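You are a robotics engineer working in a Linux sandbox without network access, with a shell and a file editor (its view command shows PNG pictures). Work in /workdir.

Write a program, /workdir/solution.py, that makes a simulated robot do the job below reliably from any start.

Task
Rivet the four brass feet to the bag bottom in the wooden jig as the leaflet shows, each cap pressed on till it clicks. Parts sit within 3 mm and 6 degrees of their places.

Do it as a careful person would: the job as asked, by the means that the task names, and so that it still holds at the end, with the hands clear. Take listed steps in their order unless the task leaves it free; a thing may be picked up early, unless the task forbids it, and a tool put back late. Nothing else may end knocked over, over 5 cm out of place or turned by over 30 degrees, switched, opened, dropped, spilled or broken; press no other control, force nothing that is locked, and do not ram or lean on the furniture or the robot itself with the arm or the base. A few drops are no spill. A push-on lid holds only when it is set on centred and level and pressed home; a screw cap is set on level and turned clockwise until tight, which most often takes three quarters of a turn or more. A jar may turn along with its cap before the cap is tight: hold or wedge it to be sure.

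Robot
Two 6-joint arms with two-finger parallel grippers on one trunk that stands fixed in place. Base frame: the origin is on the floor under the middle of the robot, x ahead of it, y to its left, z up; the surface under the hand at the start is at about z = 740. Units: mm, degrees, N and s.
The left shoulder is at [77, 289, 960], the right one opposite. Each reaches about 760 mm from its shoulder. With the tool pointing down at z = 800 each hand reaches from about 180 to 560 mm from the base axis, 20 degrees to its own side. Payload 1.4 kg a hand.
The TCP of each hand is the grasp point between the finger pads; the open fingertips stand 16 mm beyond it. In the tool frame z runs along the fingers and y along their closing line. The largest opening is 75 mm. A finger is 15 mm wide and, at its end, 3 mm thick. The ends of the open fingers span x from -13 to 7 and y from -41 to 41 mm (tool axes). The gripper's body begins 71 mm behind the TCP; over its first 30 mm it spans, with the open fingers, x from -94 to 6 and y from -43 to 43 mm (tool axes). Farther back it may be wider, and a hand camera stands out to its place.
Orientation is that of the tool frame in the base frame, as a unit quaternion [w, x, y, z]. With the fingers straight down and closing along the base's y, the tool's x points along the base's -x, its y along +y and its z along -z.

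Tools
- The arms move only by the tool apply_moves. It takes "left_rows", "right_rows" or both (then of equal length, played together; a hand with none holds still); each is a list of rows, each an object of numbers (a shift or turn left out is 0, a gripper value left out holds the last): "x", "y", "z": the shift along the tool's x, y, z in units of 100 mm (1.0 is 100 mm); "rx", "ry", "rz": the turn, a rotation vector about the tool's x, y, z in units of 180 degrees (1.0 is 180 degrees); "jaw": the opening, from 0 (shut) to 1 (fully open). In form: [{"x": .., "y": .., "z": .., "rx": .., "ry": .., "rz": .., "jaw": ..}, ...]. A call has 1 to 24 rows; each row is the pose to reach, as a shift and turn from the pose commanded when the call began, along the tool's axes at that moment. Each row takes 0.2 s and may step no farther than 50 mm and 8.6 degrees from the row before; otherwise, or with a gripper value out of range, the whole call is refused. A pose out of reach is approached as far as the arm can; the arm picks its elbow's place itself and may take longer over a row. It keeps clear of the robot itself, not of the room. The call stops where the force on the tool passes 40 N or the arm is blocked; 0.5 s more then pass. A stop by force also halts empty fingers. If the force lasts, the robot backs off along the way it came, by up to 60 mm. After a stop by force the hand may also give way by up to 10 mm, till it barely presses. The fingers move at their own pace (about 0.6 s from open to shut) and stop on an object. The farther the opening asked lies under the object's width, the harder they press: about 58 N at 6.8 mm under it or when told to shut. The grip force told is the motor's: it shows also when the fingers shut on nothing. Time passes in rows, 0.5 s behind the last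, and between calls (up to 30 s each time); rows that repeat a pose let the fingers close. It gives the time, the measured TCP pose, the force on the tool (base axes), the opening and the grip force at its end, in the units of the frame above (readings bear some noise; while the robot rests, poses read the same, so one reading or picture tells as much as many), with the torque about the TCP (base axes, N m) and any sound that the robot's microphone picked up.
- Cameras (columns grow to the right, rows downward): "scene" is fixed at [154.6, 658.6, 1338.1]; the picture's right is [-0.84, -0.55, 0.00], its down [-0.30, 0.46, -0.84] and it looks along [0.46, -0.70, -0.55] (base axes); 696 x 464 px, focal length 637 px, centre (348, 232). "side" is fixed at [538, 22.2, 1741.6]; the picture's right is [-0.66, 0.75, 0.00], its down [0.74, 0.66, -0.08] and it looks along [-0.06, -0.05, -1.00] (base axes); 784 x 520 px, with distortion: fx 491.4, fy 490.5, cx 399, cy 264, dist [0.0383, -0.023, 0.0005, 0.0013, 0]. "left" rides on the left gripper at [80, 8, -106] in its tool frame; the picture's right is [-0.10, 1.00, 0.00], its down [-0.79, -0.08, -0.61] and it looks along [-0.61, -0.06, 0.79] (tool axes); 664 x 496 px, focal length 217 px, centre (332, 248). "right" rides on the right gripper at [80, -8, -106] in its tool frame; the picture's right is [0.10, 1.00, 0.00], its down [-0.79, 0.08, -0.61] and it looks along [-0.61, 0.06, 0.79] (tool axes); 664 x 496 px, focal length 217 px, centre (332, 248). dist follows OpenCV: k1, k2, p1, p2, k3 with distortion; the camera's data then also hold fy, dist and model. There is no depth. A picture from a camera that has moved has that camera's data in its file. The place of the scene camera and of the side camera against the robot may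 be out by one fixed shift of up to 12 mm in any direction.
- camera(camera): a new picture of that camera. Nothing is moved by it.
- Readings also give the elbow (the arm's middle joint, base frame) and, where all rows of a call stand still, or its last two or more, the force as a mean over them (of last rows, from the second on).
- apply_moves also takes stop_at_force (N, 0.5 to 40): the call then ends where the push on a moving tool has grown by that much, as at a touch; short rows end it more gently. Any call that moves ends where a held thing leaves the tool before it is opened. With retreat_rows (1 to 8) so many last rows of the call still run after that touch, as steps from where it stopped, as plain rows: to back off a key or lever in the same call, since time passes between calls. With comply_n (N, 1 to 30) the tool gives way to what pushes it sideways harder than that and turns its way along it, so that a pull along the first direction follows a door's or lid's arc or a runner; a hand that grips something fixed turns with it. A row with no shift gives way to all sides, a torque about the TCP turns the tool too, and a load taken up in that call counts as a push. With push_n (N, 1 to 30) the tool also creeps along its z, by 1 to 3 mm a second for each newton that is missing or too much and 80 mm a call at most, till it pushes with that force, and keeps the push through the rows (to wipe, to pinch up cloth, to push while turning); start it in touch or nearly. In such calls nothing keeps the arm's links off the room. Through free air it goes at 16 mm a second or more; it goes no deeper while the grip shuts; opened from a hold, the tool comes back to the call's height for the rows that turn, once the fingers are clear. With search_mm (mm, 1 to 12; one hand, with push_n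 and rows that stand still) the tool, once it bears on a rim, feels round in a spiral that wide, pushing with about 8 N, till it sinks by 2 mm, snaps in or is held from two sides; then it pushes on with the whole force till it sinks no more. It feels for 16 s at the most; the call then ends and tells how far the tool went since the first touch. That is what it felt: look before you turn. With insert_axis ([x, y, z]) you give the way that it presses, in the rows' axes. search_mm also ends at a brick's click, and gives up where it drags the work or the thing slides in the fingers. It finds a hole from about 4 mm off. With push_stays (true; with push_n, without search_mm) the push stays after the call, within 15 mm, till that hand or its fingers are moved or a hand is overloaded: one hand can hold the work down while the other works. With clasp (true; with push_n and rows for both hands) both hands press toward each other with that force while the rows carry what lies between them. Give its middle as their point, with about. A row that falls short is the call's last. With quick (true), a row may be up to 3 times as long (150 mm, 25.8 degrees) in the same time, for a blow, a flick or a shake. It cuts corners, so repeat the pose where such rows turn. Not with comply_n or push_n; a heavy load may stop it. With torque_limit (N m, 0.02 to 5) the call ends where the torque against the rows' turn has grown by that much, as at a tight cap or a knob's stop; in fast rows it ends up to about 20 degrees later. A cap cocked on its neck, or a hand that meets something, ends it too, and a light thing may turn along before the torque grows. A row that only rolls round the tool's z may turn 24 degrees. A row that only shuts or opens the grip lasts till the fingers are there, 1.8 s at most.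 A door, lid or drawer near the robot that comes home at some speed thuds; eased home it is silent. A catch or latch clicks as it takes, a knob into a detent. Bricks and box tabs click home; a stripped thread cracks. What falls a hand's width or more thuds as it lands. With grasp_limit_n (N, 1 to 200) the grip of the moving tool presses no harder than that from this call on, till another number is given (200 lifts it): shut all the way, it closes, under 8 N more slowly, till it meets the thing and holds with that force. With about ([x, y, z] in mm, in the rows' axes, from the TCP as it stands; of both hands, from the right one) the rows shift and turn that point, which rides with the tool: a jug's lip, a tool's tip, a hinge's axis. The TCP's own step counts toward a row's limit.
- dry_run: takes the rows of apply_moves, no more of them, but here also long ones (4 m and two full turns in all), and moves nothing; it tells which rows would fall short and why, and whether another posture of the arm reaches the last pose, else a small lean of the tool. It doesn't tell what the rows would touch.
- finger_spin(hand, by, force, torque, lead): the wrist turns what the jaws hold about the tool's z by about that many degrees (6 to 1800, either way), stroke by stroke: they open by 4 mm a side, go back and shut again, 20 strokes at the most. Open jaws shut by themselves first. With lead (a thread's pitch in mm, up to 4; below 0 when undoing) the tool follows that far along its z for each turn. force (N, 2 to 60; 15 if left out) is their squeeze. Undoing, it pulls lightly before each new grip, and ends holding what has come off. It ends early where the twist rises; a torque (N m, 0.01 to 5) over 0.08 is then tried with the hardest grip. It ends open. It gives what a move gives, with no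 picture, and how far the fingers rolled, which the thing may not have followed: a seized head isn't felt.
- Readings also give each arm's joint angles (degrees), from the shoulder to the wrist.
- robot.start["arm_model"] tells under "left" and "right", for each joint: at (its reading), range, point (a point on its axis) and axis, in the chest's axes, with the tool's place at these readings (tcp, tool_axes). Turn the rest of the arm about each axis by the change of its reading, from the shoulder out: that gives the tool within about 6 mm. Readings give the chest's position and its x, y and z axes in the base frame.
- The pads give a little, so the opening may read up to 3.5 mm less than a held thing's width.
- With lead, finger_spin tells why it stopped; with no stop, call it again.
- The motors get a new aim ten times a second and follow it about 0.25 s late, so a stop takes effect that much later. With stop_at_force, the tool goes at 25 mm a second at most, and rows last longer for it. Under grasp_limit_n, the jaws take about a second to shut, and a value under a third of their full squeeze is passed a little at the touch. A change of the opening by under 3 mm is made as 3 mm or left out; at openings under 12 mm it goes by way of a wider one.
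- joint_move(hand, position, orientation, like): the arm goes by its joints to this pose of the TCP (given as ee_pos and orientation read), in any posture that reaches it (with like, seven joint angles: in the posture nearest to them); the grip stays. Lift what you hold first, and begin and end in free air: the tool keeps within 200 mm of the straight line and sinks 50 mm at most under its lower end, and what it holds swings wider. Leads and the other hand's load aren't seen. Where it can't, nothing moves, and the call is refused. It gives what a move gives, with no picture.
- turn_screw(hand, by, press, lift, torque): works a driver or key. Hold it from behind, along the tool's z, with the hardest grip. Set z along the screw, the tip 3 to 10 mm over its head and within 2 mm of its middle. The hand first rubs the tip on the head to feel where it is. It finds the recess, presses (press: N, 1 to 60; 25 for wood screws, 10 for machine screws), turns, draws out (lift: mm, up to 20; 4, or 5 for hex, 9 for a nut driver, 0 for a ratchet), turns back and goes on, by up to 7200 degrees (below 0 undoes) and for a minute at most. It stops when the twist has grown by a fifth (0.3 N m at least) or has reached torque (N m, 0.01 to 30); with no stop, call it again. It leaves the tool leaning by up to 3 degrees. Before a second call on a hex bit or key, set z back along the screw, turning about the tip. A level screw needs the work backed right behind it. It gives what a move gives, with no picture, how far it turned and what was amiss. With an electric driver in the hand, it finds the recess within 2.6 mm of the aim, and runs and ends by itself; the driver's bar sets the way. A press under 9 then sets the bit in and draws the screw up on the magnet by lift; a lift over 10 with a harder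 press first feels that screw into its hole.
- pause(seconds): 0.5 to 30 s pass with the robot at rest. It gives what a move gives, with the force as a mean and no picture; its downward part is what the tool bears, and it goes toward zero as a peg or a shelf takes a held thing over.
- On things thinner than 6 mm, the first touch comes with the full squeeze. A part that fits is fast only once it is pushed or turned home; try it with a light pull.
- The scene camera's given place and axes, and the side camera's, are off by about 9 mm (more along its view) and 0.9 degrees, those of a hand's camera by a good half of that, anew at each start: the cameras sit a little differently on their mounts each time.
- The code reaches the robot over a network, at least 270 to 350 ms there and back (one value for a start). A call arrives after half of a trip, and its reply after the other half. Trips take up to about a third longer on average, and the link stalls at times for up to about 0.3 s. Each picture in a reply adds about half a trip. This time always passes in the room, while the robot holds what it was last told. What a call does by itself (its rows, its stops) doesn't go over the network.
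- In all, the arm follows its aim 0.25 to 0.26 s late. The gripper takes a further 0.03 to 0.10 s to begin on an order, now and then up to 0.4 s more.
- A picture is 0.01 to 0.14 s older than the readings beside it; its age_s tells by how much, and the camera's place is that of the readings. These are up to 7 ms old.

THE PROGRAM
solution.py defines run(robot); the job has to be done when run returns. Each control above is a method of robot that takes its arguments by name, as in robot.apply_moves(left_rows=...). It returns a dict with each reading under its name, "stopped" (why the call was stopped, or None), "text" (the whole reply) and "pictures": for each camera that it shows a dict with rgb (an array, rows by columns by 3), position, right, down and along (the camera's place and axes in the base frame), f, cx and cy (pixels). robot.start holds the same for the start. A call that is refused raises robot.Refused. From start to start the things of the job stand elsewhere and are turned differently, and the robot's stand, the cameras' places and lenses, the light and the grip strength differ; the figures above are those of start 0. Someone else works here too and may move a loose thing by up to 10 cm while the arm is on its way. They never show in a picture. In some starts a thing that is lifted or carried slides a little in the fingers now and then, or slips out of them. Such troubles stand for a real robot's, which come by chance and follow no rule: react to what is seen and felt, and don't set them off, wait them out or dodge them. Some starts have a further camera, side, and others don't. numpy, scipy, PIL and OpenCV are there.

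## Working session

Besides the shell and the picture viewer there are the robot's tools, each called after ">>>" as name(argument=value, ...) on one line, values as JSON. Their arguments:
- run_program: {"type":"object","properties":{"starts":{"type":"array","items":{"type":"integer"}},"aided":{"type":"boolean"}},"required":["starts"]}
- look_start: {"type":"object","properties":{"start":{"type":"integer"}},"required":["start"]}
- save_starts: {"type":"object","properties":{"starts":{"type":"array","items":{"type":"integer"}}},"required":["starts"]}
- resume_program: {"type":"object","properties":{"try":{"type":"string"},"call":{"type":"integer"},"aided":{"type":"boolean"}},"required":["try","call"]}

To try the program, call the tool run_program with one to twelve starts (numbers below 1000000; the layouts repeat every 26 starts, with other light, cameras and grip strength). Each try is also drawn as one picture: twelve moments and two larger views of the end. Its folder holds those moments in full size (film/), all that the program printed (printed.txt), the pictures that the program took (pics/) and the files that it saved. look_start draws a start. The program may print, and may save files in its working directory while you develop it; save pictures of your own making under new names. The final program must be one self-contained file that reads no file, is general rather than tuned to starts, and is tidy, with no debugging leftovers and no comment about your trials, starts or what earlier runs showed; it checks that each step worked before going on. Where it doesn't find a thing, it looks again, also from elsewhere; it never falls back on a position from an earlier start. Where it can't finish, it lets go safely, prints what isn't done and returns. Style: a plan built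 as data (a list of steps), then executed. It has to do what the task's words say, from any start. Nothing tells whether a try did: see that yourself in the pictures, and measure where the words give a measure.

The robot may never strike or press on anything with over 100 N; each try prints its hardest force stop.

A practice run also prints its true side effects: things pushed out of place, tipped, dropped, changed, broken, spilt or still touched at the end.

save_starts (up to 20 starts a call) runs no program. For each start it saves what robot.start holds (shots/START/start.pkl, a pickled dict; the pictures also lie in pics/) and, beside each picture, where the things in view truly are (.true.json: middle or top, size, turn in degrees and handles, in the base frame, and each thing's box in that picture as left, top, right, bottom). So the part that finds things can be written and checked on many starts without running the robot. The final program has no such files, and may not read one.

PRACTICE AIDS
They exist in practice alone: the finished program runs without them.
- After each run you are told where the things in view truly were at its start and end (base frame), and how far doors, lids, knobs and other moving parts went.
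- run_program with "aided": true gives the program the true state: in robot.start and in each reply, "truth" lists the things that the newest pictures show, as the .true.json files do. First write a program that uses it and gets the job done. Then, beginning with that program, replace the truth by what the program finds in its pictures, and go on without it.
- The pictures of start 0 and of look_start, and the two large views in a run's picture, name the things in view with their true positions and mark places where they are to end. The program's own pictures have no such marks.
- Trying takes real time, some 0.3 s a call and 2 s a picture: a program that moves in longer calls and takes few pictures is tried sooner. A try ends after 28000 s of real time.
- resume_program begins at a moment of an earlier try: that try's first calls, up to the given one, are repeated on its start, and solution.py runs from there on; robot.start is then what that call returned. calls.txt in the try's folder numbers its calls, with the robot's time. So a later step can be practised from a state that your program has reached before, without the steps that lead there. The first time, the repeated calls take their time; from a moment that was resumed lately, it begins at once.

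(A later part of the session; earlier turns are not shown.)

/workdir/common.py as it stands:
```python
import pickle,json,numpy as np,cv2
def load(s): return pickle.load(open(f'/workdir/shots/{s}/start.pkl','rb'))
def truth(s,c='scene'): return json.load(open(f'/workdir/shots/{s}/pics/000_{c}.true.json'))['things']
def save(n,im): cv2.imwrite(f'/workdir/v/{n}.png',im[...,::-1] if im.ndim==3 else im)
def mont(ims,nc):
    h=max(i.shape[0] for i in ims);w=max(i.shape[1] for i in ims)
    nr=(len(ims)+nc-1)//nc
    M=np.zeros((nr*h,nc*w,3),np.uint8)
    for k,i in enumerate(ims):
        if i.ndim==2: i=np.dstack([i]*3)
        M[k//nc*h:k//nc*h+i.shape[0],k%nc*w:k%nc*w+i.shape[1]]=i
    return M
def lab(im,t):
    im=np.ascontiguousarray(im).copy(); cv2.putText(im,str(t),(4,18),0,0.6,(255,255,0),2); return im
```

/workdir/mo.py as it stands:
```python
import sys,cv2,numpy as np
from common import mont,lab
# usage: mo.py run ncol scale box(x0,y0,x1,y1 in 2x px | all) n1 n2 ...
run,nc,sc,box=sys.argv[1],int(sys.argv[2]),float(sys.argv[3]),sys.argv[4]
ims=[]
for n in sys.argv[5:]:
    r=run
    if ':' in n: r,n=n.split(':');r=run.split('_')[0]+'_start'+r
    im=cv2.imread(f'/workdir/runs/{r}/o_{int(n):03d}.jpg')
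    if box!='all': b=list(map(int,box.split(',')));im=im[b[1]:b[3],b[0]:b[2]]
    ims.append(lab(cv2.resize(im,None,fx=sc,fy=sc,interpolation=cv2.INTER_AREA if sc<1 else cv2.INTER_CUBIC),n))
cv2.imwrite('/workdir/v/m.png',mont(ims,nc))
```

>>> run_program(starts=[3,2,4,10], aided=true)

```text
start 3: the program ran to its end; ended at 212 s after 123 calls; force stops 0; side effects: none; picture: runs/018_start3/film.png
truly, at the start (base frame, mm): red bottom panel middle [560.0, -20.0, 755.0], turned -90.0 degrees; bottom stiffener middle [647.0, -20.0, 756.0], turned -90.0 degrees; brass bag foot middle [501.0, 132.0, 754.0], turned -104.0 degrees; brass bag foot middle [569.0, 175.0, 754.0], turned 4.0 degrees; brass bag foot middle [414.0, 193.0, 754.0], turned -120.0 degrees; brass bag foot middle [576.0, 114.0, 754.0], turned 144.0 degrees; rivet cap middle [415.0, -226.0, 746.0], turned -37.0 degrees; rivet cap middle [511.0, -275.0, 746.0], turned -3.0 degrees; rivet cap middle [626.0, -171.0, 746.0], turned 155.0 degrees; rivet cap middle [583.0, -275.0, 746.0], turned 168.0 degrees; cord lock spring middle [460.0, 393.0, 755.0], turned -90.0 degrees; black cord lock plunger middle [460.0, 337.0, 763.0], turned -90.0 degrees; cord lock spring middle [520.0, 393.0, 755.0], turned -90.0 degrees; teal cord lock plunger middle [520.0, 337.0, 763.0], turned -90.0 degrees; spring block middle [520.0, 365.0, 746.0], turned -90.0 degrees; cord lock spring middle [580.0, 393.0, 755.0], turned -90.0 degrees
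truly, at the end (base frame, mm): red bottom panel middle [560.0, -20.0, 755.0], turned -90.0 degrees; bottom stiffener middle [647.0, -20.0, 756.0], turned -90.0 degrees; brass bag foot middle [476.0, 55.0, 764.0], turned -118.0 degrees; brass bag foot middle [444.0, -95.0, 764.0], turned -27.0 degrees; brass bag foot middle [477.0, -95.0, 764.0], turned -149.0 degrees; brass bag foot middle [574.0, 113.0, 754.0], turned 146.0 degrees; rivet cap middle [415.0, -226.0, 746.0], turned -37.0 degrees; rivet cap middle [511.0, -275.0, 746.0], turned -3.0 degrees; rivet cap middle [626.0, -171.0, 746.0], turned 155.0 degrees; rivet cap middle [583.0, -275.0, 746.0], turned 168.0 degrees; panel rest middle [605.0, -20.0, 747.0], turned -90.0 degrees; red cord lock plunger middle [580.0, 337.0, 763.0], turned -90.0 degrees; teal cord lock plunger middle [520.0, 337.0, 763.0], turned -90.0 degrees; black cord lock plunger middle [460.0, 337.0, 763.0], turned -90.0 degrees; spring block middle [520.0, 365.0, 746.0], turned -90.0 degrees; cord lock spring middle [580.0, 393.0, 755.0], turned -90.0 degrees
^^^^^^^^^
  File "solution.py", line 1382, in lift
    see_load(bench, arm)
    ~~~~~~~~^^^^^^^^^^^^
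  File "solution.py", line 1616, in g
    try: r = f(*a, **k)
             ~^^^^^^^^^
  File "solution.py", line 1351, in see_load
    raise Lost(thing)
<run_path>.Lost: the foot is not where it was

calls 123 cpu 16

start 2: the program ran to its end; ended at 132 s after 66 calls; force stops 0; side effects: none; picture: runs/018_start2/film.png
truly, at the start (base frame, mm): red bottom panel middle [609.0, 17.0, 755.0], turned -92.0 degrees; bottom stiffener middle [696.0, 14.0, 756.0], turned -92.0 degrees; brass bag foot middle [402.0, -76.0, 754.0], turned 122.0 degrees; brass bag foot middle [369.0, 122.0, 754.0], turned 137.0 degrees; brass bag foot middle [447.0, 9.0, 754.0], turned 71.0 degrees; brass bag foot middle [577.0, 270.0, 754.0], turned 140.0 degrees; rivet cap middle [462.0, 105.0, 746.0], turned -53.0 degrees; rivet cap middle [512.0, -211.0, 746.0], turned 174.0 degrees; rivet cap middle [422.0, 96.0, 746.0], turned -48.0 degrees; rivet cap middle [609.0, -171.0, 746.0], turned 117.0 degrees; black cord lock plunger middle [510.0, 337.0, 763.0], turned -90.0 degrees; cord lock spring middle [510.0, 393.0, 755.0], turned -90.0 degrees; teal cord lock plunger middle [570.0, 337.0, 763.0], turned -90.0 degrees; spring block middle [570.0, 365.0, 746.0], turned -90.0 degrees; cord lock spring middle [570.0, 393.0, 755.0], turned -90.0 degrees; panel rest middle [654.0, 15.0, 747.0], turned -92.0 degrees
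truly, at the end (base frame, mm): red bottom panel middle [609.0, 17.0, 755.0], turned -92.0 degrees; bottom stiffener middle [696.0, 14.0, 756.0], turned -92.0 degrees; brass bag foot middle [526.0, -95.0, 764.0], turned 125.0 degrees; brass bag foot middle [434.0, 170.0, 754.0], turned 135.0 degrees; brass bag foot middle [447.0, 9.0, 754.0], turned 71.0 degrees; brass bag foot middle [577.0, 270.0, 754.0], turned 140.0 degrees; rivet cap middle [462.0, 105.0, 746.0], turned -53.0 degrees; rivet cap middle [512.0, -211.0, 746.0], turned 174.0 degrees; rivet cap middle [422.0, 96.0, 746.0], turned -48.0 degrees; rivet cap middle [609.0, -171.0, 746.0], turned 117.0 degrees; black cord lock plunger middle [510.0, 337.0, 763.0], turned -90.0 degrees; teal cord lock plunger middle [570.0, 337.0, 763.0], turned -90.0 degrees; cord lock spring middle [510.0, 393.0, 755.0], turned -90.0 degrees; panel rest middle [654.0, 15.0, 747.0], turned -92.0 degrees; spring block middle [570.0, 365.0, 746.0], turned -90.0 degrees; red cord lock plunger middle [630.0, 337.0, 763.0], turned -90.0 degrees
, in g
    try: r = f(*a, **k)
             ~^^^^^^^^^
  File "solution.py", line 1370, in take
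    refit(bench, bench.look(arm), thing, 12.0)
    ~~~~~^^^^^^^^^^^^^^^^^^^^^^^^^^^^^^^^^^^^^
  File "solution.py", line 1342, in refit
    raise Lost(thing)
<run_path>.Lost: the foot is not where it was

calls 66 cpu 15

start 4: the program ran to its end; ended at 510 s after 270 calls; force stops 0; side effects: none; picture: runs/018_start4/film.png
truly, at the start (base frame, mm): red bottom panel middle [554.0, 69.0, 755.0], turned -89.0 degrees; bottom stiffener middle [641.0, 71.0, 756.0], turned -89.0 degrees; brass bag foot middle [473.0, 235.0, 754.0], turned 170.0 degrees; brass bag foot middle [516.0, 353.0, 754.0], turned 114.0 degrees; brass bag foot middle [459.0, 282.0, 754.0], turned 96.0 degrees; brass bag foot middle [578.0, 252.0, 754.0], turned 105.0 degrees; rivet cap middle [605.0, -72.0, 746.0], turned -73.0 degrees; rivet cap middle [377.0, 43.0, 746.0], turned -159.0 degrees; rivet cap middle [378.0, -46.0, 746.0], turned -171.0 degrees; rivet cap middle [574.0, -119.0, 746.0], turned 102.0 degrees; black cord lock plunger middle [460.0, 437.0, 763.0], turned -90.0 degrees; cord lock spring middle [460.0, 493.0, 755.0], turned -90.0 degrees; teal cord lock plunger middle [520.0, 437.0, 763.0], turned -90.0 degrees; cord lock spring middle [520.0, 493.0, 755.0], turned -90.0 degrees; spring block middle [520.0, 465.0, 746.0], turned -90.0 degrees; red cord lock plunger middle [580.0, 437.0, 763.0], turned -90.0 degrees
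truly, at the end (base frame, mm): red bottom panel middle [460.0, 81.0, 765.0], turned 90.0 degrees; bottom stiffener middle [461.0, 81.0, 769.0], turned -90.0 degrees; brass bag foot middle [476.0, 155.0, 764.0], turned 167.0 degrees; brass bag foot middle [444.0, 6.0, 764.0], turned 71.0 degrees; brass bag foot middle [476.0, 6.0, 764.0], turned 62.0 degrees; brass bag foot middle [445.0, 155.0, 764.0], turned 79.0 degrees; rivet cap middle [605.0, -72.0, 746.0], turned -73.0 degrees; rivet cap middle [476.0, 6.0, 777.0], turned -165.0 degrees; rivet cap middle [401.0, 140.0, 746.0], turned -139.0 degrees; rivet cap middle [574.0, -119.0, 746.0], turned 102.0 degrees; panel rest middle [599.0, 72.0, 747.0], turned -89.0 degrees; black cord lock plunger middle [460.0, 437.0, 763.0], turned -90.0 degrees; teal cord lock plunger middle [520.0, 437.0, 763.0], turned -90.0 degrees; spring block middle [520.0, 465.0, 746.0], turned -90.0 degrees; red cord lock plunger middle [580.0, 437.0, 763.0], turned -90.0 degrees; cord lock spring middle [460.0, 493.0, 755.0], turned -90.0 degrees
^^^^^^^^^^
  File "solution.py", line 1450, in look_at
    travel(arm, pose, self.bench.things)
    ~~~~~~^^^^^^^^^^^^^^^^^^^^^^^^^^^^^^
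  File "solution.py", line 1121, in travel
    raise Trouble(f"the {arm.hand} arm was stopped on its way")
<run_path>.Trouble: the left arm was stopped on its way

calls 270 cpu 38

start 10: the program ran to its end; ended at 257 s after 148 calls; force stops 0; side effects: feet panel is still touched; picture: runs/018_start10/film.png
truly, at the start (base frame, mm): red bottom panel middle [557.0, -22.0, 755.0], turned -82.0 degrees; bottom stiffener middle [643.0, -10.0, 756.0], turned -82.0 degrees; brass bag foot middle [551.0, 157.0, 754.0], turned 104.0 degrees; brass bag foot middle [529.0, 221.0, 754.0], turned 104.0 degrees; brass bag foot middle [326.0, -24.0, 754.0], turned -116.0 degrees; brass bag foot middle [574.0, 199.0, 754.0], turned -27.0 degrees; rivet cap middle [516.0, 129.0, 746.0], turned -102.0 degrees; rivet cap middle [636.0, -207.0, 746.0], turned 41.0 degrees; rivet cap middle [561.0, -202.0, 746.0], turned 91.0 degrees; rivet cap middle [502.0, -315.0, 746.0], turned 142.0 degrees; black cord lock plunger middle [460.0, 337.0, 763.0], turned -90.0 degrees; panel rest middle [601.0, -16.0, 747.0], turned -82.0 degrees; teal cord lock plunger middle [520.0, 337.0, 763.0], turned -90.0 degrees; cord lock spring middle [460.0, 393.0, 755.0], turned -90.0 degrees; spring block middle [520.0, 365.0, 746.0], turned -90.0 degrees; cord lock spring middle [520.0, 393.0, 755.0], turned -90.0 degrees
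truly, at the end (base frame, mm): red bottom panel middle [552.0, -23.0, 776.0], turned -82.0 degrees; bottom stiffener middle [643.0, -10.0, 756.0], turned -82.0 degrees; brass bag foot middle [444.0, -95.0, 764.0], turned 76.0 degrees; brass bag foot middle [475.0, 56.0, 764.0], turned 99.0 degrees; brass bag foot middle [476.0, -95.0, 764.0], turned -131.0 degrees; brass bag foot middle [444.0, 56.0, 764.0], turned -40.0 degrees; rivet cap middle [516.0, 129.0, 746.0], turned -102.0 degrees; rivet cap middle [636.0, -207.0, 746.0], turned 41.0 degrees; rivet cap middle [561.0, -202.0, 746.0], turned 91.0 degrees; rivet cap middle [502.0, -315.0, 746.0], turned 142.0 degrees; panel rest middle [601.0, -16.0, 747.0], turned -82.0 degrees; leaflet middle [813.0, -18.0, 873.0], turned -89.0 degrees; spring block middle [520.0, 365.0, 746.0], turned -90.0 degrees; barrel block middle [520.0, 755.0, 746.0], turned -90.0 degrees
^^^^^^^^^^^^
  File "solution.py", line 1616, in g
    try: r = f(*a, **k)
             ~^^^^^^^^^
  File "solution.py", line 1403, in put
    raise Trouble(f"the {thing.name} can't be brought to its place as it is held")
<run_path>.Trouble: the red panel can't be brought to its place as it is held

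calls 148 cpu 20
```

```bash
cd /workdir; tail -40 runs/018_start3/log.txt | head -22; echo ======; grep -n "lay_plate" runs/018_start4/log.txt; awk '/== lay_plate/{f=1} f' runs/018_start4/log.txt | grep -v "cam \[" | cut -c1-220 | head -150
```

```text
    fit foot [566.1 128.6 740. ] d[-0.15  0.01 -0.   -0.   -0.    0.  ] share 0.96 n52
  glide #117 t205 F[-2. -0. -0.] w26.0 g0 to [561.3 129.9 775.1] err [-0.29 -0.43 -3.19 -0.04  0.24 -0.01]
  glide #118 t206 F[ 1. -0.  0.] w26.0 g0 to [561.3 129.9 775.1] err [-0.34 -0.37 -3.02  0.17 -0.03 -0.01]
  glide #119 t207 F[0. 0. 1.] w26.0 g0 to [561.3 129.9 775.1] err [-0.23 -0.31 -2.12  0.07 -0.02 -0.07]
  CALL #120 t208 F[-2.  1.  0.] w4.5 g48 {'grasp_limit_n': 30.0} None [] {}
    cam [ 0.46  0.97 -0.36  0.04 -0.03  0.09] share 0.95 n111
  look #121 anchored
    fit foot [566.3 127.9 740.4] d[-0.33 -0.08 -0.   -0.01 -0.14  0.  ] share 0.74 n42
    load at [566.3 127.9 740.4] tilt 0.2 grip [ 9.53 -0.16 31.58]
 CALL #122 t211 F[ 3. -1.  1.] w0.0 g43 {} stopped in row 5 (left hand): the held thing left the tool; the commanded pose is now the measured one ['stopped in row 5 (left hand): the held thing left the tool; the commanded pose is now the measured one'] {}
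 glide #122 t211 F[ 3. -1.  1.] w0.0 g43 to [561.6 129.2 798. ] err [ 0.36 -0.37 -1.09 -0.12 -0.27 -0.06]
   cam [-0.13 -0.34  0.37 -0.05 -0.01  0.01] share 0.94 n125
 look #123 anchored
 !! see_load Lost('the foot is not where it was')
 !! seat_part Lost('the foot is not where it was')
Traceback (most recent call last):
  File "solution.py", line 1644, in run
    try: _run(_Proxy(robot))
         ~~~~^^^^^^^^^^^^^^^
  File "solution.py", line 1567, in run
    job.seat_part(job.bench.feet, hole)
    ~~~~~~~~~~~~~^^^^^^^^^^^^^^^^^^^^^^
======
243:== lay_plate #128
287:== lay_plate #155
== lay_plate #128
 TAKE left red panel at [556.  66. 754.] lean-10 roll-0 yaw89 grip [ 0.7  0.  15.5] q [ 17.  69.  47.  61.  79. 107.]
  look #131 anchored
    fit red panel [556.4  66.1 754. ] d[ 0.2   0.28 -0.   -0.   -0.    0.21] share 0.90 n200
  glide #132 t238 F[-1.  1. -1.] w75.0 g0 to [556.5  69.5 783.1] err [ 0.4  -0.09 -1.13  0.26  0.09 -0.14]
  look #133 
    fit red panel [556.6  65.8 754. ] d[ 0.21 -0.33  0.   -0.   -0.   -0.08] share 0.93 n176
  glide #134 t241 F[-1. -0.  1.] w75.0 g0 to [556.7  69.2 769.1] err [ 0.61 -0.4  -0.34  0.17  0.01 -0.13]
  CALL #135 t242 F[-4.  1. -0.] w58.2 g1 {'grasp_limit_n': 15.0} None [] {}
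  look #136 anchored
    fit red panel [558.2  66.  755. ] d[ 0.1  -0.26  0.11  0.55  0.12 -0.16] share 0.84 n126
    load at [558.2  66.  755. ] tilt 0.3 grip [ 0.02 -0.1  14.86]
 glide #137 t245 F[ 1.  1. -1.] w57.6 g14 to [558.2  68.5 794.7] err [ 0.01  0.48 -1.94  0.17  0.07  0.09]
 look #138 anchored
   fit red panel [558.6  66.1 777.5] d[ 0.05  0.12 -0.46 -0.17  0.28  0.01] share 0.90 n128
   load at [558.6  66.1 777.5] tilt 0.6 grip [-0.18 -0.14 15.3 ]
 PUT red panel at [463.2  79.5 765. ]
  look #141 
    fit red panel [464.4  78.4 800.2] d[ 0.13 -0.17 -0.1   0.46  0.12 -0.05] share 0.84 n130
    load at [464.4  78.4 800.2] tilt 0.5 grip [-0.36 -0.01 15.37]
  glide #142 t258 F[-0. -0.  0.] w57.6 g14 to [463.2  77.3 801.2] err [ 0.96 -1.24  2.41 -0.02 -0.37  0.04]
  look #143 anchored
    fit red panel [465.5  77.6 788.6] d[ 0.1   0.07  0.26 -0.5   0.01  0.14] share 0.90 n125
    load at [465.5  77.6 788.6] tilt 0.7 grip [-0.25  0.08 15.12]
  glide #144 t260 F[-2.  3.  0.] w57.6 g14 to [463.1  77.1 797.4] err [-1.6   0.1  -3.7   0.02  0.24 -0.18]
  glide #145 t261 F[ 2. -3. -1.] w57.6 g14 to [463.1  77.1 797.4] err [ 1.89  0.16  1.24 -0.15 -0.23 -0.07]
  glide #146 t262 F[-2.  1.  1.] w57.6 g14 to [463.1  77.1 797.4] err [-0.67  0.4  -1.99  0.    0.06  0.02]
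  glide #147 t264 F[-1.  1. -1.] w57.6 g14 to [463.1  77.1 797.4] err [ 0.73 -0.46  0.22  0.01 -0.08  0.01]
  glide #148 t266 F[-2.  0.  3.] w57.6 g14 to [463.1  77.1 778.4] err [-0.07 -0.16  2.19  0.08 -0.02  0.04]
  look #149 anchored
    fit red panel [463.8  78.7 766.3] d[-0.02 -0.06  0.06  0.05  0.01 -0.04] share 0.87 n119
    load at [463.8  78.7 766.3] tilt 0.1 grip [-0.3   0.06 15.05]
  glide #151 t270 F[ 0.  0. -1.] w68.4 g0 to [463.6  76.5 812.2] err [-0.7   1.3  -1.07  0.16 -0.01 -0.02]
 look #153 anchored
 look #155 anchored
 INSPECT red panel [0. 0. 0. 0. 0. 0.] [ 0.14 -0.78 -0.27 -0.02 -0.95 -0.06] 0.9529411764705882
== lay_plate #155
 == slide_rest #155
  TAKE left rest at [601.  65. 754.] lean15 roll0 yaw-1 grip [-44.2 -45.   19.2] q [20. 67. 51. 48. 94. 19.]
   look #157 anchored
     fit rest [603.1  65.2 754. ] d[ 1.88 -0.22 -0.    0.    0.   -0.25] share 0.71 n222
   glide #158 t293 F[ 1.  0. -0.] w29.7 g0 to [556.1 110.8 775.1] err [-0.8   1.3  -0.52  0.13  0.18 -0.34]
   look #159 
     fit rest [603.4  65.6 754. ] d[ 0.3   0.4  -0.    0.    0.    0.22] share 0.67 n218
   glide #160 t296 F[-0.  1.  1.] w29.7 g0 to [556.2 111.1 761.1] err [-0.86  0.5  -1.13  0.2   0.06 -0.14]
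   CALL #161 t297 F[-0.  0. -0.] w9.3 g26 {'grasp_limit_n': 40.0} None [] {}
   look #162 anchored
     fit rest [603.3  66.2 754.2] d[-0.24 -0.23  0.24 -0.27  0.18 -0.11] share 0.66 n144
     load at [603.3  66.2 754.2] tilt 0.3 grip [-44.77 -45.24  17.97]
  look #166 anchored
    fit rest [511.2 263.1 754.6] d[-0.22 -0.17  0.14  0.35 -0.02  0.05] share 0.68 n145
    load at [511.2 263.1 754.6] tilt 0.1 grip [-44.59 -45.41  17.78]
  glide #167 t313 F[-1. -0. -0.] w9.0 g40 to [464.2 311.4 760.1] err [ 0.17 -1.7   0.35 -0.03  0.07 -0.03]
  glide #169 t316 F[ 1. -1. -0.] w24.0 g0 to [464.4 309.3 790.8] err [-0.07 -0.71 -0.3   0.02 -0.   -0.06]
  look #171 anchored
    fit stiffener [552.1 262.7 754. ] d[-0.63 -0.92 -0.    0.    0.   -0.39] share 0.94 n196
    fit rest [511.3 263.9 754. ] d[-0.13  0.22  0.   -0.    0.   -0.35] share 0.56 n226
 TAKE left stiffener at [552. 263. 754.] lean-5 roll-0 yaw-91 grip [ 0.8  0.  16. ] q [ 11.  64.  57.  60.  94. -80.]
  look #173 
    fit stiffener [553.2 263.4 754. ] d[ 1.06  0.77  0.   -0.    0.    0.06] share 0.83 n198
  glide #174 t326 F[-2.  0.  0.] w67.5 g0 to [553.1 261.2 783.9] err [-1.14  0.23 -0.15  0.28  0.41  0.08]
  look #175 
    fit stiffener [553.3 263.6 754. ] d[ 0.15  0.23 -0.    0.    0.    0.11] share 0.78 n198
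  glide #176 t328 F[-0.  0.  1.] w67.5 g0 to [553.3 261.4 769.9] err [ 0.77 -0.25  1.03  0.28  0.26 -0.13]
  CALL #177 t330 F[-4.  0.  0.] w49.5 g16 {'grasp_limit_n': 15.0} None [] {}
  look #178 
    fit stiffener [556.3 264.  754.3] d[-0.23 -0.17  0.12  0.55  0.32  0.09] share 0.86 n150
    load at [556.3 264.  754.3] tilt 0.6 grip [ 1.4  -0.23 17.79]
 glide #179 t333 F[ 0.  0. -1.] w49.5 g16 to [556.5 261.  796.9] err [-0.53  0.06 -1.56  0.01  0.08 -0.03]
 look #180 
   fit stiffener [556.6 263.9 777.7] d[-0.02 -0.02 -0.22  0.17 -0.08  0.02] share 0.83 n150
   load at [556.6 263.9 777.7] tilt 0.8 grip [ 1.36 -0.25 18.02]
 PUT stiffener at [463.2  79.5 768. ]
  look #182 
    fit stiffener [464.7  77.8 797.8] d[ 0.09 -0.05  0.01  0.04  0.   -0.04] share 0.90 n150
    load at [464.7  77.8 797.8] tilt 0.2 grip [ 1.31 -0.15 18.  ]
  glide #183 t339 F[-0.  0. -0.] w49.5 g15 to [463.3  76.8 803.8] err [ 1.14 -1.63  1.42 -0.08 -0.08 -0.14]
  look #184 anchored
    fit stiffener [464.9  77.  787.3] d[-0.05 -0.11  0.02  0.09 -0.   -0.  ] share 0.87 n150
    load at [464.9  77.  787.3] tilt 0.0 grip [ 1.2  -0.2  17.97]
  glide #185 t341 F[ 0. -1. -0.] w49.5 g15 to [463.3  76.9 800.3] err [ 0.57 -0.33  0.5  -0.04 -0.04 -0.05]
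  glide #186 t343 F[-1.  1.  2.] w49.5 g15 to [463.3  76.9 784.3] err [-0.35  0.58  2.2   0.13  0.11 -0.04]
  look #187 anchored
    fit stiffener [463.9  80.  769. ] d[ 0.06  0.05  0.01 -0.13  0.06  0.05] share 0.97 n126
    load at [463.9  80.  769. ] tilt 0.3 grip [ 1.26 -0.14 17.97]
  glide #189 t347 F[ 1.  0. -0.] w60.3 g0 to [464.2  77.3 817.5] err [ 0.32 -0.44 -2.7   0.    0.    0.  ]
 look #191 anchored
 look #193 anchored
 INSPECT stiffener [0. 0. 0. 0. 0. 0.] [ 0.02  0.23 -0.91  0.08  0.4   0.08] 0.9539007092198581
== return_rest #193
 == slide_rest #193
  TAKE left rest at [511. 264. 754.] lean15 roll-0 yaw-1 grip [-44.2 -45.   19.2] q [ -2.  39. 105.  21.  89.  -3.]
   look #195 anchored
     fit rest [511.4 262.6 754. ] d[ 0.11 -1.33 -0.    0.    0.    0.56] share 0.71 n306
   glide #196 t363 F[-1. -0.  0.] w28.5 g0 to [464.  307.9 775.1] err [-0.37  0.78 -0.52  0.04 -0.07 -0.1 ]
   look #197 
     fit rest [511.7 262.5 754. ] d[ 0.33 -0.06 -0.    0.    0.   -0.16] share 0.72 n292
   glide #198 t365 F[-0.  0. -0.] w28.5 g0 to [464.5 307.9 761.1] err [ 0.56  0.74 -0.16  0.04 -0.06  0.05]
   CALL #199 t367 F[-1.  1.  0.] w9.0 g39 {'grasp_limit_n': 40.0} None [] {}
   look #200 anchored
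     fit rest [511.3 263.2 754.1] d[-0.21 -0.22  0.01 -0.36  0.77 -0.03] share 0.74 n218
     load at [511.3 263.2 754.1] tilt 0.8 grip [-43.2  -45.22  18.65]
  look #204 anchored
    fit rest [601.9  68.9 754.7] d[-0.13 -0.53 -0.2   0.33  0.39 -0.07] share 0.78 n218
    load at [601.9  68.9 754.7] tilt 0.6 grip [-43.02 -45.75  18.8 ]
  glide #205 t383 F[ 0. -0.  1.] w9.0 g38 to [554.9 111.4 760.6] err [ 0.95  1.68  1.36  0.23 -0.11 -0.2 ]
  glide #206 t384 F[-1.  0.  0.] w9.0 g39 to [554.9 111.4 760.6] err [ 0.87  1.85  0.95  0.24  0.01 -0.22]
  glide #208 t387 F[ 1.  0. -0.] w24.0 g0 to [556.  114.1 790.7] err [-1.81  0.84 -1.08  0.02 -0.09 -0.12]
  look #210 anchored
    fit rest [602.4  66.1 754. ] d[ 0.48 -1.03  0.   -0.    0.    0.06] share 0.70 n328
== seat_part #210
 TAKE left cap at [380.  44. 740.] lean15 roll0 yaw-30 grip [ 2.4  0.  19.1] q [ 39.  41. 102.  22.  91.   8.]
  look #212 anchored
    fit cap [380.2  43.7 740. ] d[ 0.36 -0.29  0.    0.    0.   -0.  ] share 0.87 n54
  glide #213 t397 F[-0. -1.  1.] w30.0 g0 to [377.9  45.  773.1] err [ 0.78  1.88 -1.69  0.35  0.04  0.04]
  look #214 
    fit cap [380.2  43.9 740. ] d[-0.04  0.19  0.    0.    0.   -0.  ] share 0.86 n56
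  glide #215 t399 F[1. 2. 3.] w30.0 g0 to [377.9  45.2 759.1] err [0.05 1.32 1.38 0.23 0.08 0.04]
  glide #216 t400 F[0. 0. 1.] w30.0 g0 to [377.9  45.2 759.1] err [0.04 1.22 1.38 0.23 0.08 0.04]
  glide #217 t402 F[-1.  0.  2.] w30.0 g0 to [377.9  45.2 759.1] err [0.15 1.4  1.28 0.22 0.08 0.13]
  glide #218 t403 F[-1.  0.  2.] w30.0 g0 to [377.9  45.2 759.1] err [0.15 1.4  1.28 0.22 0.08 0.13]
  CALL #219 t405 F[0. 0. 0.] w15.0 g36 {'grasp_limit_n': 40.0} None [] {}
  look #220 anchored
    fit cap [381.3  45.  740.2] d[ 0.02 -0.11  0.    0.03  0.02 -0.  ] share 0.80 n30
    load at [381.3  45.  740.2] tilt 0.1 grip [ 2.03 -0.09 21.31]
 glide #221 t408 F[ 0. -0. -2.] w15.0 g36 to [378.3  46.8 786.3] err [-0.26  1.13 -2.54 -0.05  0.01  0.1 ]
 look #222 anchored
   fit cap [381.   45.9 762.1] d[ 0.08 -0.1   0.    0.01  0.01 -0.  ] share 0.93 n30
   load at [381.   45.9 762.1] tilt 0.1 grip [ 1.91 -0.13 21.33]
 PUT cap at [477.5   4.2 772. ]
  look #224 anchored
    fit cap [478.    5.8 800.4] d[-0.18  0.07  0.    0.01 -0.    0.  ] share 0.93 n30
    load at [478.    5.8 800.4] tilt 0.1 grip [ 2.1  -0.17 21.29]
  glide #225 t414 F[ 0. -0.  1.] w15.0 g36 to [474.7   6.  807.1] err [-1.05  1.97 -0.29  0.16  0.03 -0.03]
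  look #226 anchored
    fit cap [476.8   6.1 785.5] d[-0.07 -0.09  0.   -0.01 -0.04 -0.  ] share 0.84 n32
    load at [476.8   6.1 785.5] tilt 0.2 grip [ 2.11 -0.28 21.28]
  glide #227 t416 F[-1.  0. -0.] w15.0 g36 to [474.8   6.1 803.6] err [-0.39  1.15  0.01  0.16 -0.02  0.02]
  glide #228 t417 F[ 0. -0.  0.] w15.0 g36 to [474.8   6.1 803.6] err [-0.74  1.23 -1.08  0.16 -0.02  0.03]
  glide #229 t418 F[-0. -0.  0.] w15.0 g36 to [474.8   6.1 803.6] err [-0.74  1.23 -1.18  0.16 -0.02  0.03]
  glide #230 t420 F[-0. -0.  0.] w15.0 g36 to [474.8   6.1 803.6] err [-0.74  1.23 -1.18  0.16 -0.02  0.03]
  glide #231 t422 F[-3.  2.  0.] w15.0 g37 to [474.8   6.1 791.6] err [ 1.9  -0.24  0.99 -0.26 -0.13 -0.01]
  look #232 anchored
    fit cap [479.3   3.3 772. ] d[-0.13  0.01  0.   -0.01 -0.03  0.  ] share 0.88 n32
    load at [479.3   3.3 772. ] tilt 0.3 grip [ 2.22 -0.34 21.25]
  CALL #233 t425 F[-3.  2. 15.] w15.0 g36 {'push_n': 25.0, 'insert_axis': [0.24, 0.01, 0.97]} None ['heard: snap'] {}
  look #234 anchored
    fit cap [480.2   2.5 768.5] d[ 0.15 -0.14  0.    0.01  0.    0.  ] share 1.00 n23
    load at [480.2   2.5 768.5] tilt 0.6 grip [ 2.02 -0.38 21.3 ]
  glide #236 t430 F[-1.  1.  4.] w24.0 g0 to [476.8   3.8 819.1] err [  0.41   0.23 -28.19  -0.18  -0.19  -0.08]
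```

```bash
cd /workdir && awk '/CALL #233/{f=1} f' runs/018_start4/log.txt | grep -v "cam \[" | cut -c1-260 | head -70; sed -n 230,240p runs/018_start4/calls.txt | cut -c1-300
```

```text
  CALL #233 t425 F[-3.  2. 15.] w15.0 g36 {'push_n': 25.0, 'insert_axis': [0.24, 0.01, 0.97]} None ['heard: snap'] {}
  look #234 anchored
    fit cap [480.2   2.5 768.5] d[ 0.15 -0.14  0.    0.01  0.    0.  ] share 1.00 n23
    load at [480.2   2.5 768.5] tilt 0.6 grip [ 2.02 -0.38 21.3 ]
  glide #236 t430 F[-1.  1.  4.] w24.0 g0 to [476.8   3.8 819.1] err [  0.41   0.23 -28.19  -0.18  -0.19  -0.08]
 look #238 anchored
 look #240 anchored
 INSPECT cap [ 1. -1.  0.  0.  0.  0.] [ 0.5  -0.9   0.21 -0.18  0.06 -0.  ] 0.8928571428571429
== seat_part #240
 TAKE left cap at [379. -45. 740.] lean5 roll0 yaw-45 grip [ 1.4  0.  18.4] q [47. 63. 59. 53. 89.  2.]
  look #242 anchored
    fit cap [379.  -45.7 740. ] d[ 0.05 -1.08  0.    0.   -0.   -0.  ] share 0.80 n54
  glide #243 t443 F[-1.  1. 11.] w29.7 g0 to [378.8 -45.5 772.5] err [ -1.93   2.37 -12.99   0.73   0.76  -0.07]
  look #244 
    fit cap [378.7 -45.3 740. ] d[-0.27  0.36  0.    0.    0.    0.  ] share 0.80 n54
  glide #245 t445 F[-1.  1. 16.] w29.7 g0 to [378.6 -45.2 758.5] err [-2.33  1.78  0.3   0.61  0.8  -0.18]
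  glide #246 t446 F[-1.  2. 15.] w29.7 g0 to [378.6 -45.2 758.5] err [-1.83  2.23  0.21  0.56  0.69 -0.11]
  glide #247 t448 F[-1.  1. 15.] w29.7 g0 to [378.6 -45.2 758.5] err [-2.17  1.99  0.2   0.56  0.69 -0.08]
  glide #248 t449 F[-1.  2. 15.] w29.7 g0 to [378.6 -45.2 758.5] err [-1.77  2.29  0.11  0.56  0.69 -0.12]
  CALL #249 t450 F[-2.  1. 13.] w15.0 g37 {'grasp_limit_n': 40.0} None [] {}
  look #250 anchored
    fit cap [379.2 -45.  740.2] d[-0.78  0.7  -0.01  0.05  0.02  0.  ] share 0.93 n29
    load at [379.2 -45.  740.2] tilt 0.0 grip [ 0.17 -0.06 18.71]
 glide #251 t453 F[ 0. -0.  6.] w15.0 g37 to [378.5 -44.1 783.9] err [ -0.32   0.06 -23.15  -0.02  -0.05   0.11]
 look #252 anchored
   fit cap [379.2 -44.8 741.7] d[-0.14  0.09 -0.    0.15  0.13 -0.  ] share 0.97 n29
   load at [379.2 -44.8 741.7] tilt 0.2 grip [ 0.33 -0.09 18.7 ]
 PUT cap at [480.9 154.1 772. ]
  look #254 anchored
    fit cap [429.4 127.2 767.9] d[ 0.07 -0.07  0.01  0.04  0.09 -0.  ] share 0.97 n29
    load at [429.4 127.2 767.9] tilt 10.8 grip [ 0.24 -0.14 18.69]
  glide #255 t462 F[-7. -4.  7.] w15.0 g37 to [479.8 154.6 804.7] err [-55.62 -12.01 -26.12  -1.25  12.38  -0.25]
  look #256 anchored
    fit cap [421.2 142.  760.2] d[-0.   -0.03  0.    0.02  0.03 -0.  ] share 0.90 n29
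    load at [421.2 142.  760.2] tilt 12.5 grip [ 0.23 -0.17 18.69]
  glide #257 t468 F[-8. -3.  7.] w15.0 g38 to [479.8 154.7 801.2] err [-63.71  -8.07 -28.43  -0.49  14.14  -0.28]
  glide #258 t474 F[-9. -3.  6.] w15.0 g37 to [479.8 154.7 801.2] err [-64.45  -7.61 -28.93  -0.37  14.1   -0.58]
  glide #259 t479 F[-10.  -4.   6.] w15.0 g37 to [479.8 154.7 801.2] err [-64.88  -7.52 -29.04  -0.2   14.43  -0.34]
  glide #260 t485 F[-9. -4.  7.] w15.0 g37 to [479.8 154.7 801.2] err [-65.08  -7.92 -29.26  -0.41  14.71  -0.4 ]
  glide #262 t494 F[-10.  -4.   9.] w15.0 g38 to [479.8 154.7 789.2] err [-68.04  -8.74 -19.86  -0.54  15.4   -0.13]
  look #263 anchored
    fit cap [407.8 145.1 751. ] d[-0.08 -0.02  0.    0.02  0.03 -0.  ] share 0.72 n29
    load at [407.8 145.1 751. ] tilt 15.5 grip [ 0.31 -0.21 18.7 ]
  CALL #264 t498 F[-13.  -3.  22.] w15.0 g37 {'push_n': 25.0, 'insert_axis': [0.08, 0.02, 1.0]} None [] {}
  look #265 anchored
    fit cap [407.6 145.2 749.6] d[-0.05 -0.01 -0.    0.02  0.05 -0.  ] share 0.72 n29
    load at [407.6 145.2 749.6] tilt 15.7 grip [ 0.35 -0.23 18.71]
  glide #267 t502 F[-8. -4. 10.] w23.4 g0 to [410.9 143.2 798.2] err [ -0.06  -0.45 -29.22  -0.71  -2.08  -0.08]
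 look #269 
 CALL #270 t509 F[-0.  0. -1.] w24.0 g0 {} stopped in row 16 (left hand): the arm was blocked (hand on something outside); the commanded pose is now the measured one ['stops so far: 1', 'stopped in row 16 (left hand): the arm was blocked (hand on something out
 !! seat_part Trouble('the left arm was stopped on its way')
Traceback (most recent call last):
  File "solution.py", line 1644, in run
    try: _run(_Proxy(robot))
         ~~~~^^^^^^^^^^^^^^^
  File "solution.py", line 1572, in run
    job.seat_part(job.bench.caps, hole)
    ~~~~~~~~~~~~~^^^^^^^^^^^^^^^^^^^^^^
  File "solution.py", line 1616, in g
    try: r = f(*a, **k)
             ~^^^^^^^^^
  File "solution.py", line 1516, in seat_part
    self.inspect(arm, part, seat)
    ~~~~~~~~~~~~^^^^^^^^^^^^^^^^^
  File "solution.py", line 1498, in inspect
    views = self.look_at(arm, seat.p, 190.0, 30.0) + self.look_at(arm, seat.p, 190.0, -30.0)
                                                     ~~~~~~~~~~~~^^^^^^^^^^^^^^^^^^^^^^^^^^^
  File "solution.py", line 1450, in look_at
    travel(arm, pose, self.bench.things)
    ~~~~~~^^^^^^^^^^^^^^^^^^^^^^^^^^^^^^
230 419.7 s apply_moves
231 422.0 s apply_moves
232 422.4 s camera
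233 425.1 s apply_moves
234 425.4 s camera
235 427.7 s apply_moves
236 429.6 s apply_moves
237 431.8 s apply_moves
238 432.2 s camera
239 436.1 s apply_moves
240 436.4 s camera
```

```bash
cd /workdir && awk '/== lay_plate/{f=1} f' runs/018_start10/log.txt | grep -v "cam \[" | cut -c1-220 | head -30; grep -h INSPECT runs/018_*/log.txt; grep -B12 -A3 "CALL #120" runs/018_start3/log.txt | cut -c1-200
```

```text
== lay_plate #137
 TAKE right red panel at [567. -33. 754.] lean-30 roll-0 yaw-80 grip [-0.6  0.  16.8] q [ 16.  75.  44.  54.  59. 101.]
  look #140 anchored
    fit red panel [567.1 -32.9 754. ] d[ 0.45 -0.16  0.    0.    0.    0.04] share 0.90 n144
  glide #141 t248 F[-1.  0.  0.] w75.0 g0 to [568.4 -40.7 782.9] err [-1.87  0.41 -3.97  0.21  0.08  0.05]
  look #142 
    fit red panel [567.3 -32.9 754. ] d[0.26 0.04 0.   0.   0.   0.06] share 0.84 n138
  glide #143 t251 F[-1. -0.  0.] w75.0 g0 to [568.7 -40.6 768.9] err [ 0.83  1.11 -2.22  0.25 -0.27  0.08]
  glide #144 t252 F[-1.  0.  0.] w75.0 g0 to [568.7 -40.6 768.9] err [-0.48 -0.02 -1.93  0.04  0.09 -0.05]
  CALL #145 t254 F[ 4.  1. -1.] w57.5 g15 {'grasp_limit_n': 15.0} None [] {}
  look #146 anchored
    fit red panel [564.8 -33.9 753.6] d[-0.18 -0.7   0.36  1.02  0.34  0.05] share 0.86 n94
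    load at [564.8 -33.9 753.6] tilt 1.1 grip [ 1.47 -0.3   9.79]
 glide #147 t256 F[-1. -0. -0.] w57.5 g14 to [566.2 -40.  786.3] err [-0.79  0.02 -4.61 -0.07  0.27 -0.09]
 look #148 anchored
   fit red panel [563.  -34.9 774.2] d[ 0.03 -0.62  0.31  0.27  0.06 -0.06] share 0.83 n94
   load at [563.  -34.9 774.2] tilt 1.4 grip [ 1.09 -0.38  9.21]
 PUT red panel at [470.4 -34.6 765. ]
  !! put Trouble("the red panel can't be brought to its place as it is held")
 !! lay_plate Trouble("the red panel can't be brought to its place as it is held")
Traceback (most recent call last):
  File "solution.py", line 1644, in run
    try: _run(_Proxy(robot))
         ~~~~^^^^^^^^^^^^^^^
  File "solution.py", line 1568, in run
    job.lay_plate(job.bench.panel)
    ~~~~~~~~~~~~~^^^^^^^^^^^^^^^^^
  File "solution.py", line 1616, in g
    try: r = f(*a, **k)
             ~^^^^^^^^^
== seat_part #112
 TAKE left foot at [566. 129. 740.] lean25 roll0 yaw-15 grip [10.3  0.  33.9] q [20. 63. 58. 38. 91.  5.]
    cam [-0.    0.13 -0.16  0.04  0.01  0.05] share 0.97 n120
  look #114 anchored
    fit foot [566.3 128.6 740. ] d[ 0.53 -0.34 -0.   -0.   -0.    0.  ] share 0.91 n45
  glide #115 t202 F[ 0. -0.  0.] w26.0 g0 to [561.4 129.9 789.1] err [-1.61  0.02 -3.23 -0.07 -0.   -0.01]
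  look #116 
    fit foot [566.1 128.6 740. ] d[-0.15  0.01 -0.   -0.   -0.    0.  ] share 0.96 n52
  glide #117 t205 F[-2. -0. -0.] w26.0 g0 to [561.3 129.9 775.1] err [-0.29 -0.43 -3.19 -0.04  0.24 -0.01]
  glide #118 t206 F[ 1. -0.  0.] w26.0 g0 to [561.3 129.9 775.1] err [-0.34 -0.37 -3.02  0.17 -0.03 -0.01]
  glide #119 t207 F[0. 0. 1.] w26.0 g0 to [561.3 129.9 775.1] err [-0.23 -0.31 -2.12  0.07 -0.02 -0.07]
  CALL #120 t208 F[-2.  1.  0.] w4.5 g48 {'grasp_limit_n': 30.0} None [] {}
    cam [ 0.46  0.97 -0.36  0.04 -0.03  0.09] share 0.95 n111
  look #121 anchored
    fit foot [566.3 127.9 740.4] d[-0.33 -0.08 -0.   -0.01 -0.14  0.  ] share 0.74 n42
```

```bash
cd /workdir && awk '/== lay_plate/{f=1} f' runs/018_start10/log.txt | cut -c1-220 | head -22; python mo.py 018_start10 2 0.6 all 140 142 146 148
```

```text
== lay_plate #137
 TAKE right red panel at [567. -33. 754.] lean-30 roll-0 yaw-80 grip [-0.6  0.  16.8] q [ 16.  75.  44.  54.  59. 101.]
    cam [ 0.28 -0.32 -0.25 -0.48  0.16 -0.08] share 0.98 n177
  look #140 anchored
    fit red panel [567.1 -32.9 754. ] d[ 0.45 -0.16  0.    0.    0.    0.04] share 0.90 n144
  glide #141 t248 F[-1.  0.  0.] w75.0 g0 to [568.4 -40.7 782.9] err [-1.87  0.41 -3.97  0.21  0.08  0.05]
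  look #142 
    fit red panel [567.3 -32.9 754. ] d[0.26 0.04 0.   0.   0.   0.06] share 0.84 n138
  glide #143 t251 F[-1. -0.  0.] w75.0 g0 to [568.7 -40.6 768.9] err [ 0.83  1.11 -2.22  0.25 -0.27  0.08]
  glide #144 t252 F[-1.  0.  0.] w75.0 g0 to [568.7 -40.6 768.9] err [-0.48 -0.02 -1.93  0.04  0.09 -0.05]
  CALL #145 t254 F[ 4.  1. -1.] w57.5 g15 {'grasp_limit_n': 15.0} None [] {}
    cam [ 0.06 -0.42  0.04  0.02  0.15  0.01] share 0.97 n219
  look #146 anchored
    fit red panel [564.8 -33.9 753.6] d[-0.18 -0.7   0.36  1.02  0.34  0.05] share 0.86 n94
    load at [564.8 -33.9 753.6] tilt 1.1 grip [ 1.47 -0.3   9.79]
 glide #147 t256 F[-1. -0. -0.] w57.5 g14 to [566.2 -40.  786.3] err [-0.79  0.02 -4.61 -0.07  0.27 -0.09]
   cam [ 0.42 -0.48 -0.45 -0.07  0.04 -0.02] share 0.98 n224
 look #148 anchored
   fit red panel [563.  -34.9 774.2] d[ 0.03 -0.62  0.31  0.27  0.06 -0.06] share 0.83 n94
   load at [563.  -34.9 774.2] tilt 1.4 grip [ 1.09 -0.38  9.21]
 PUT red panel at [470.4 -34.6 765. ]
  !! put Trouble("the red panel can't be brought to its place as it is held")
```

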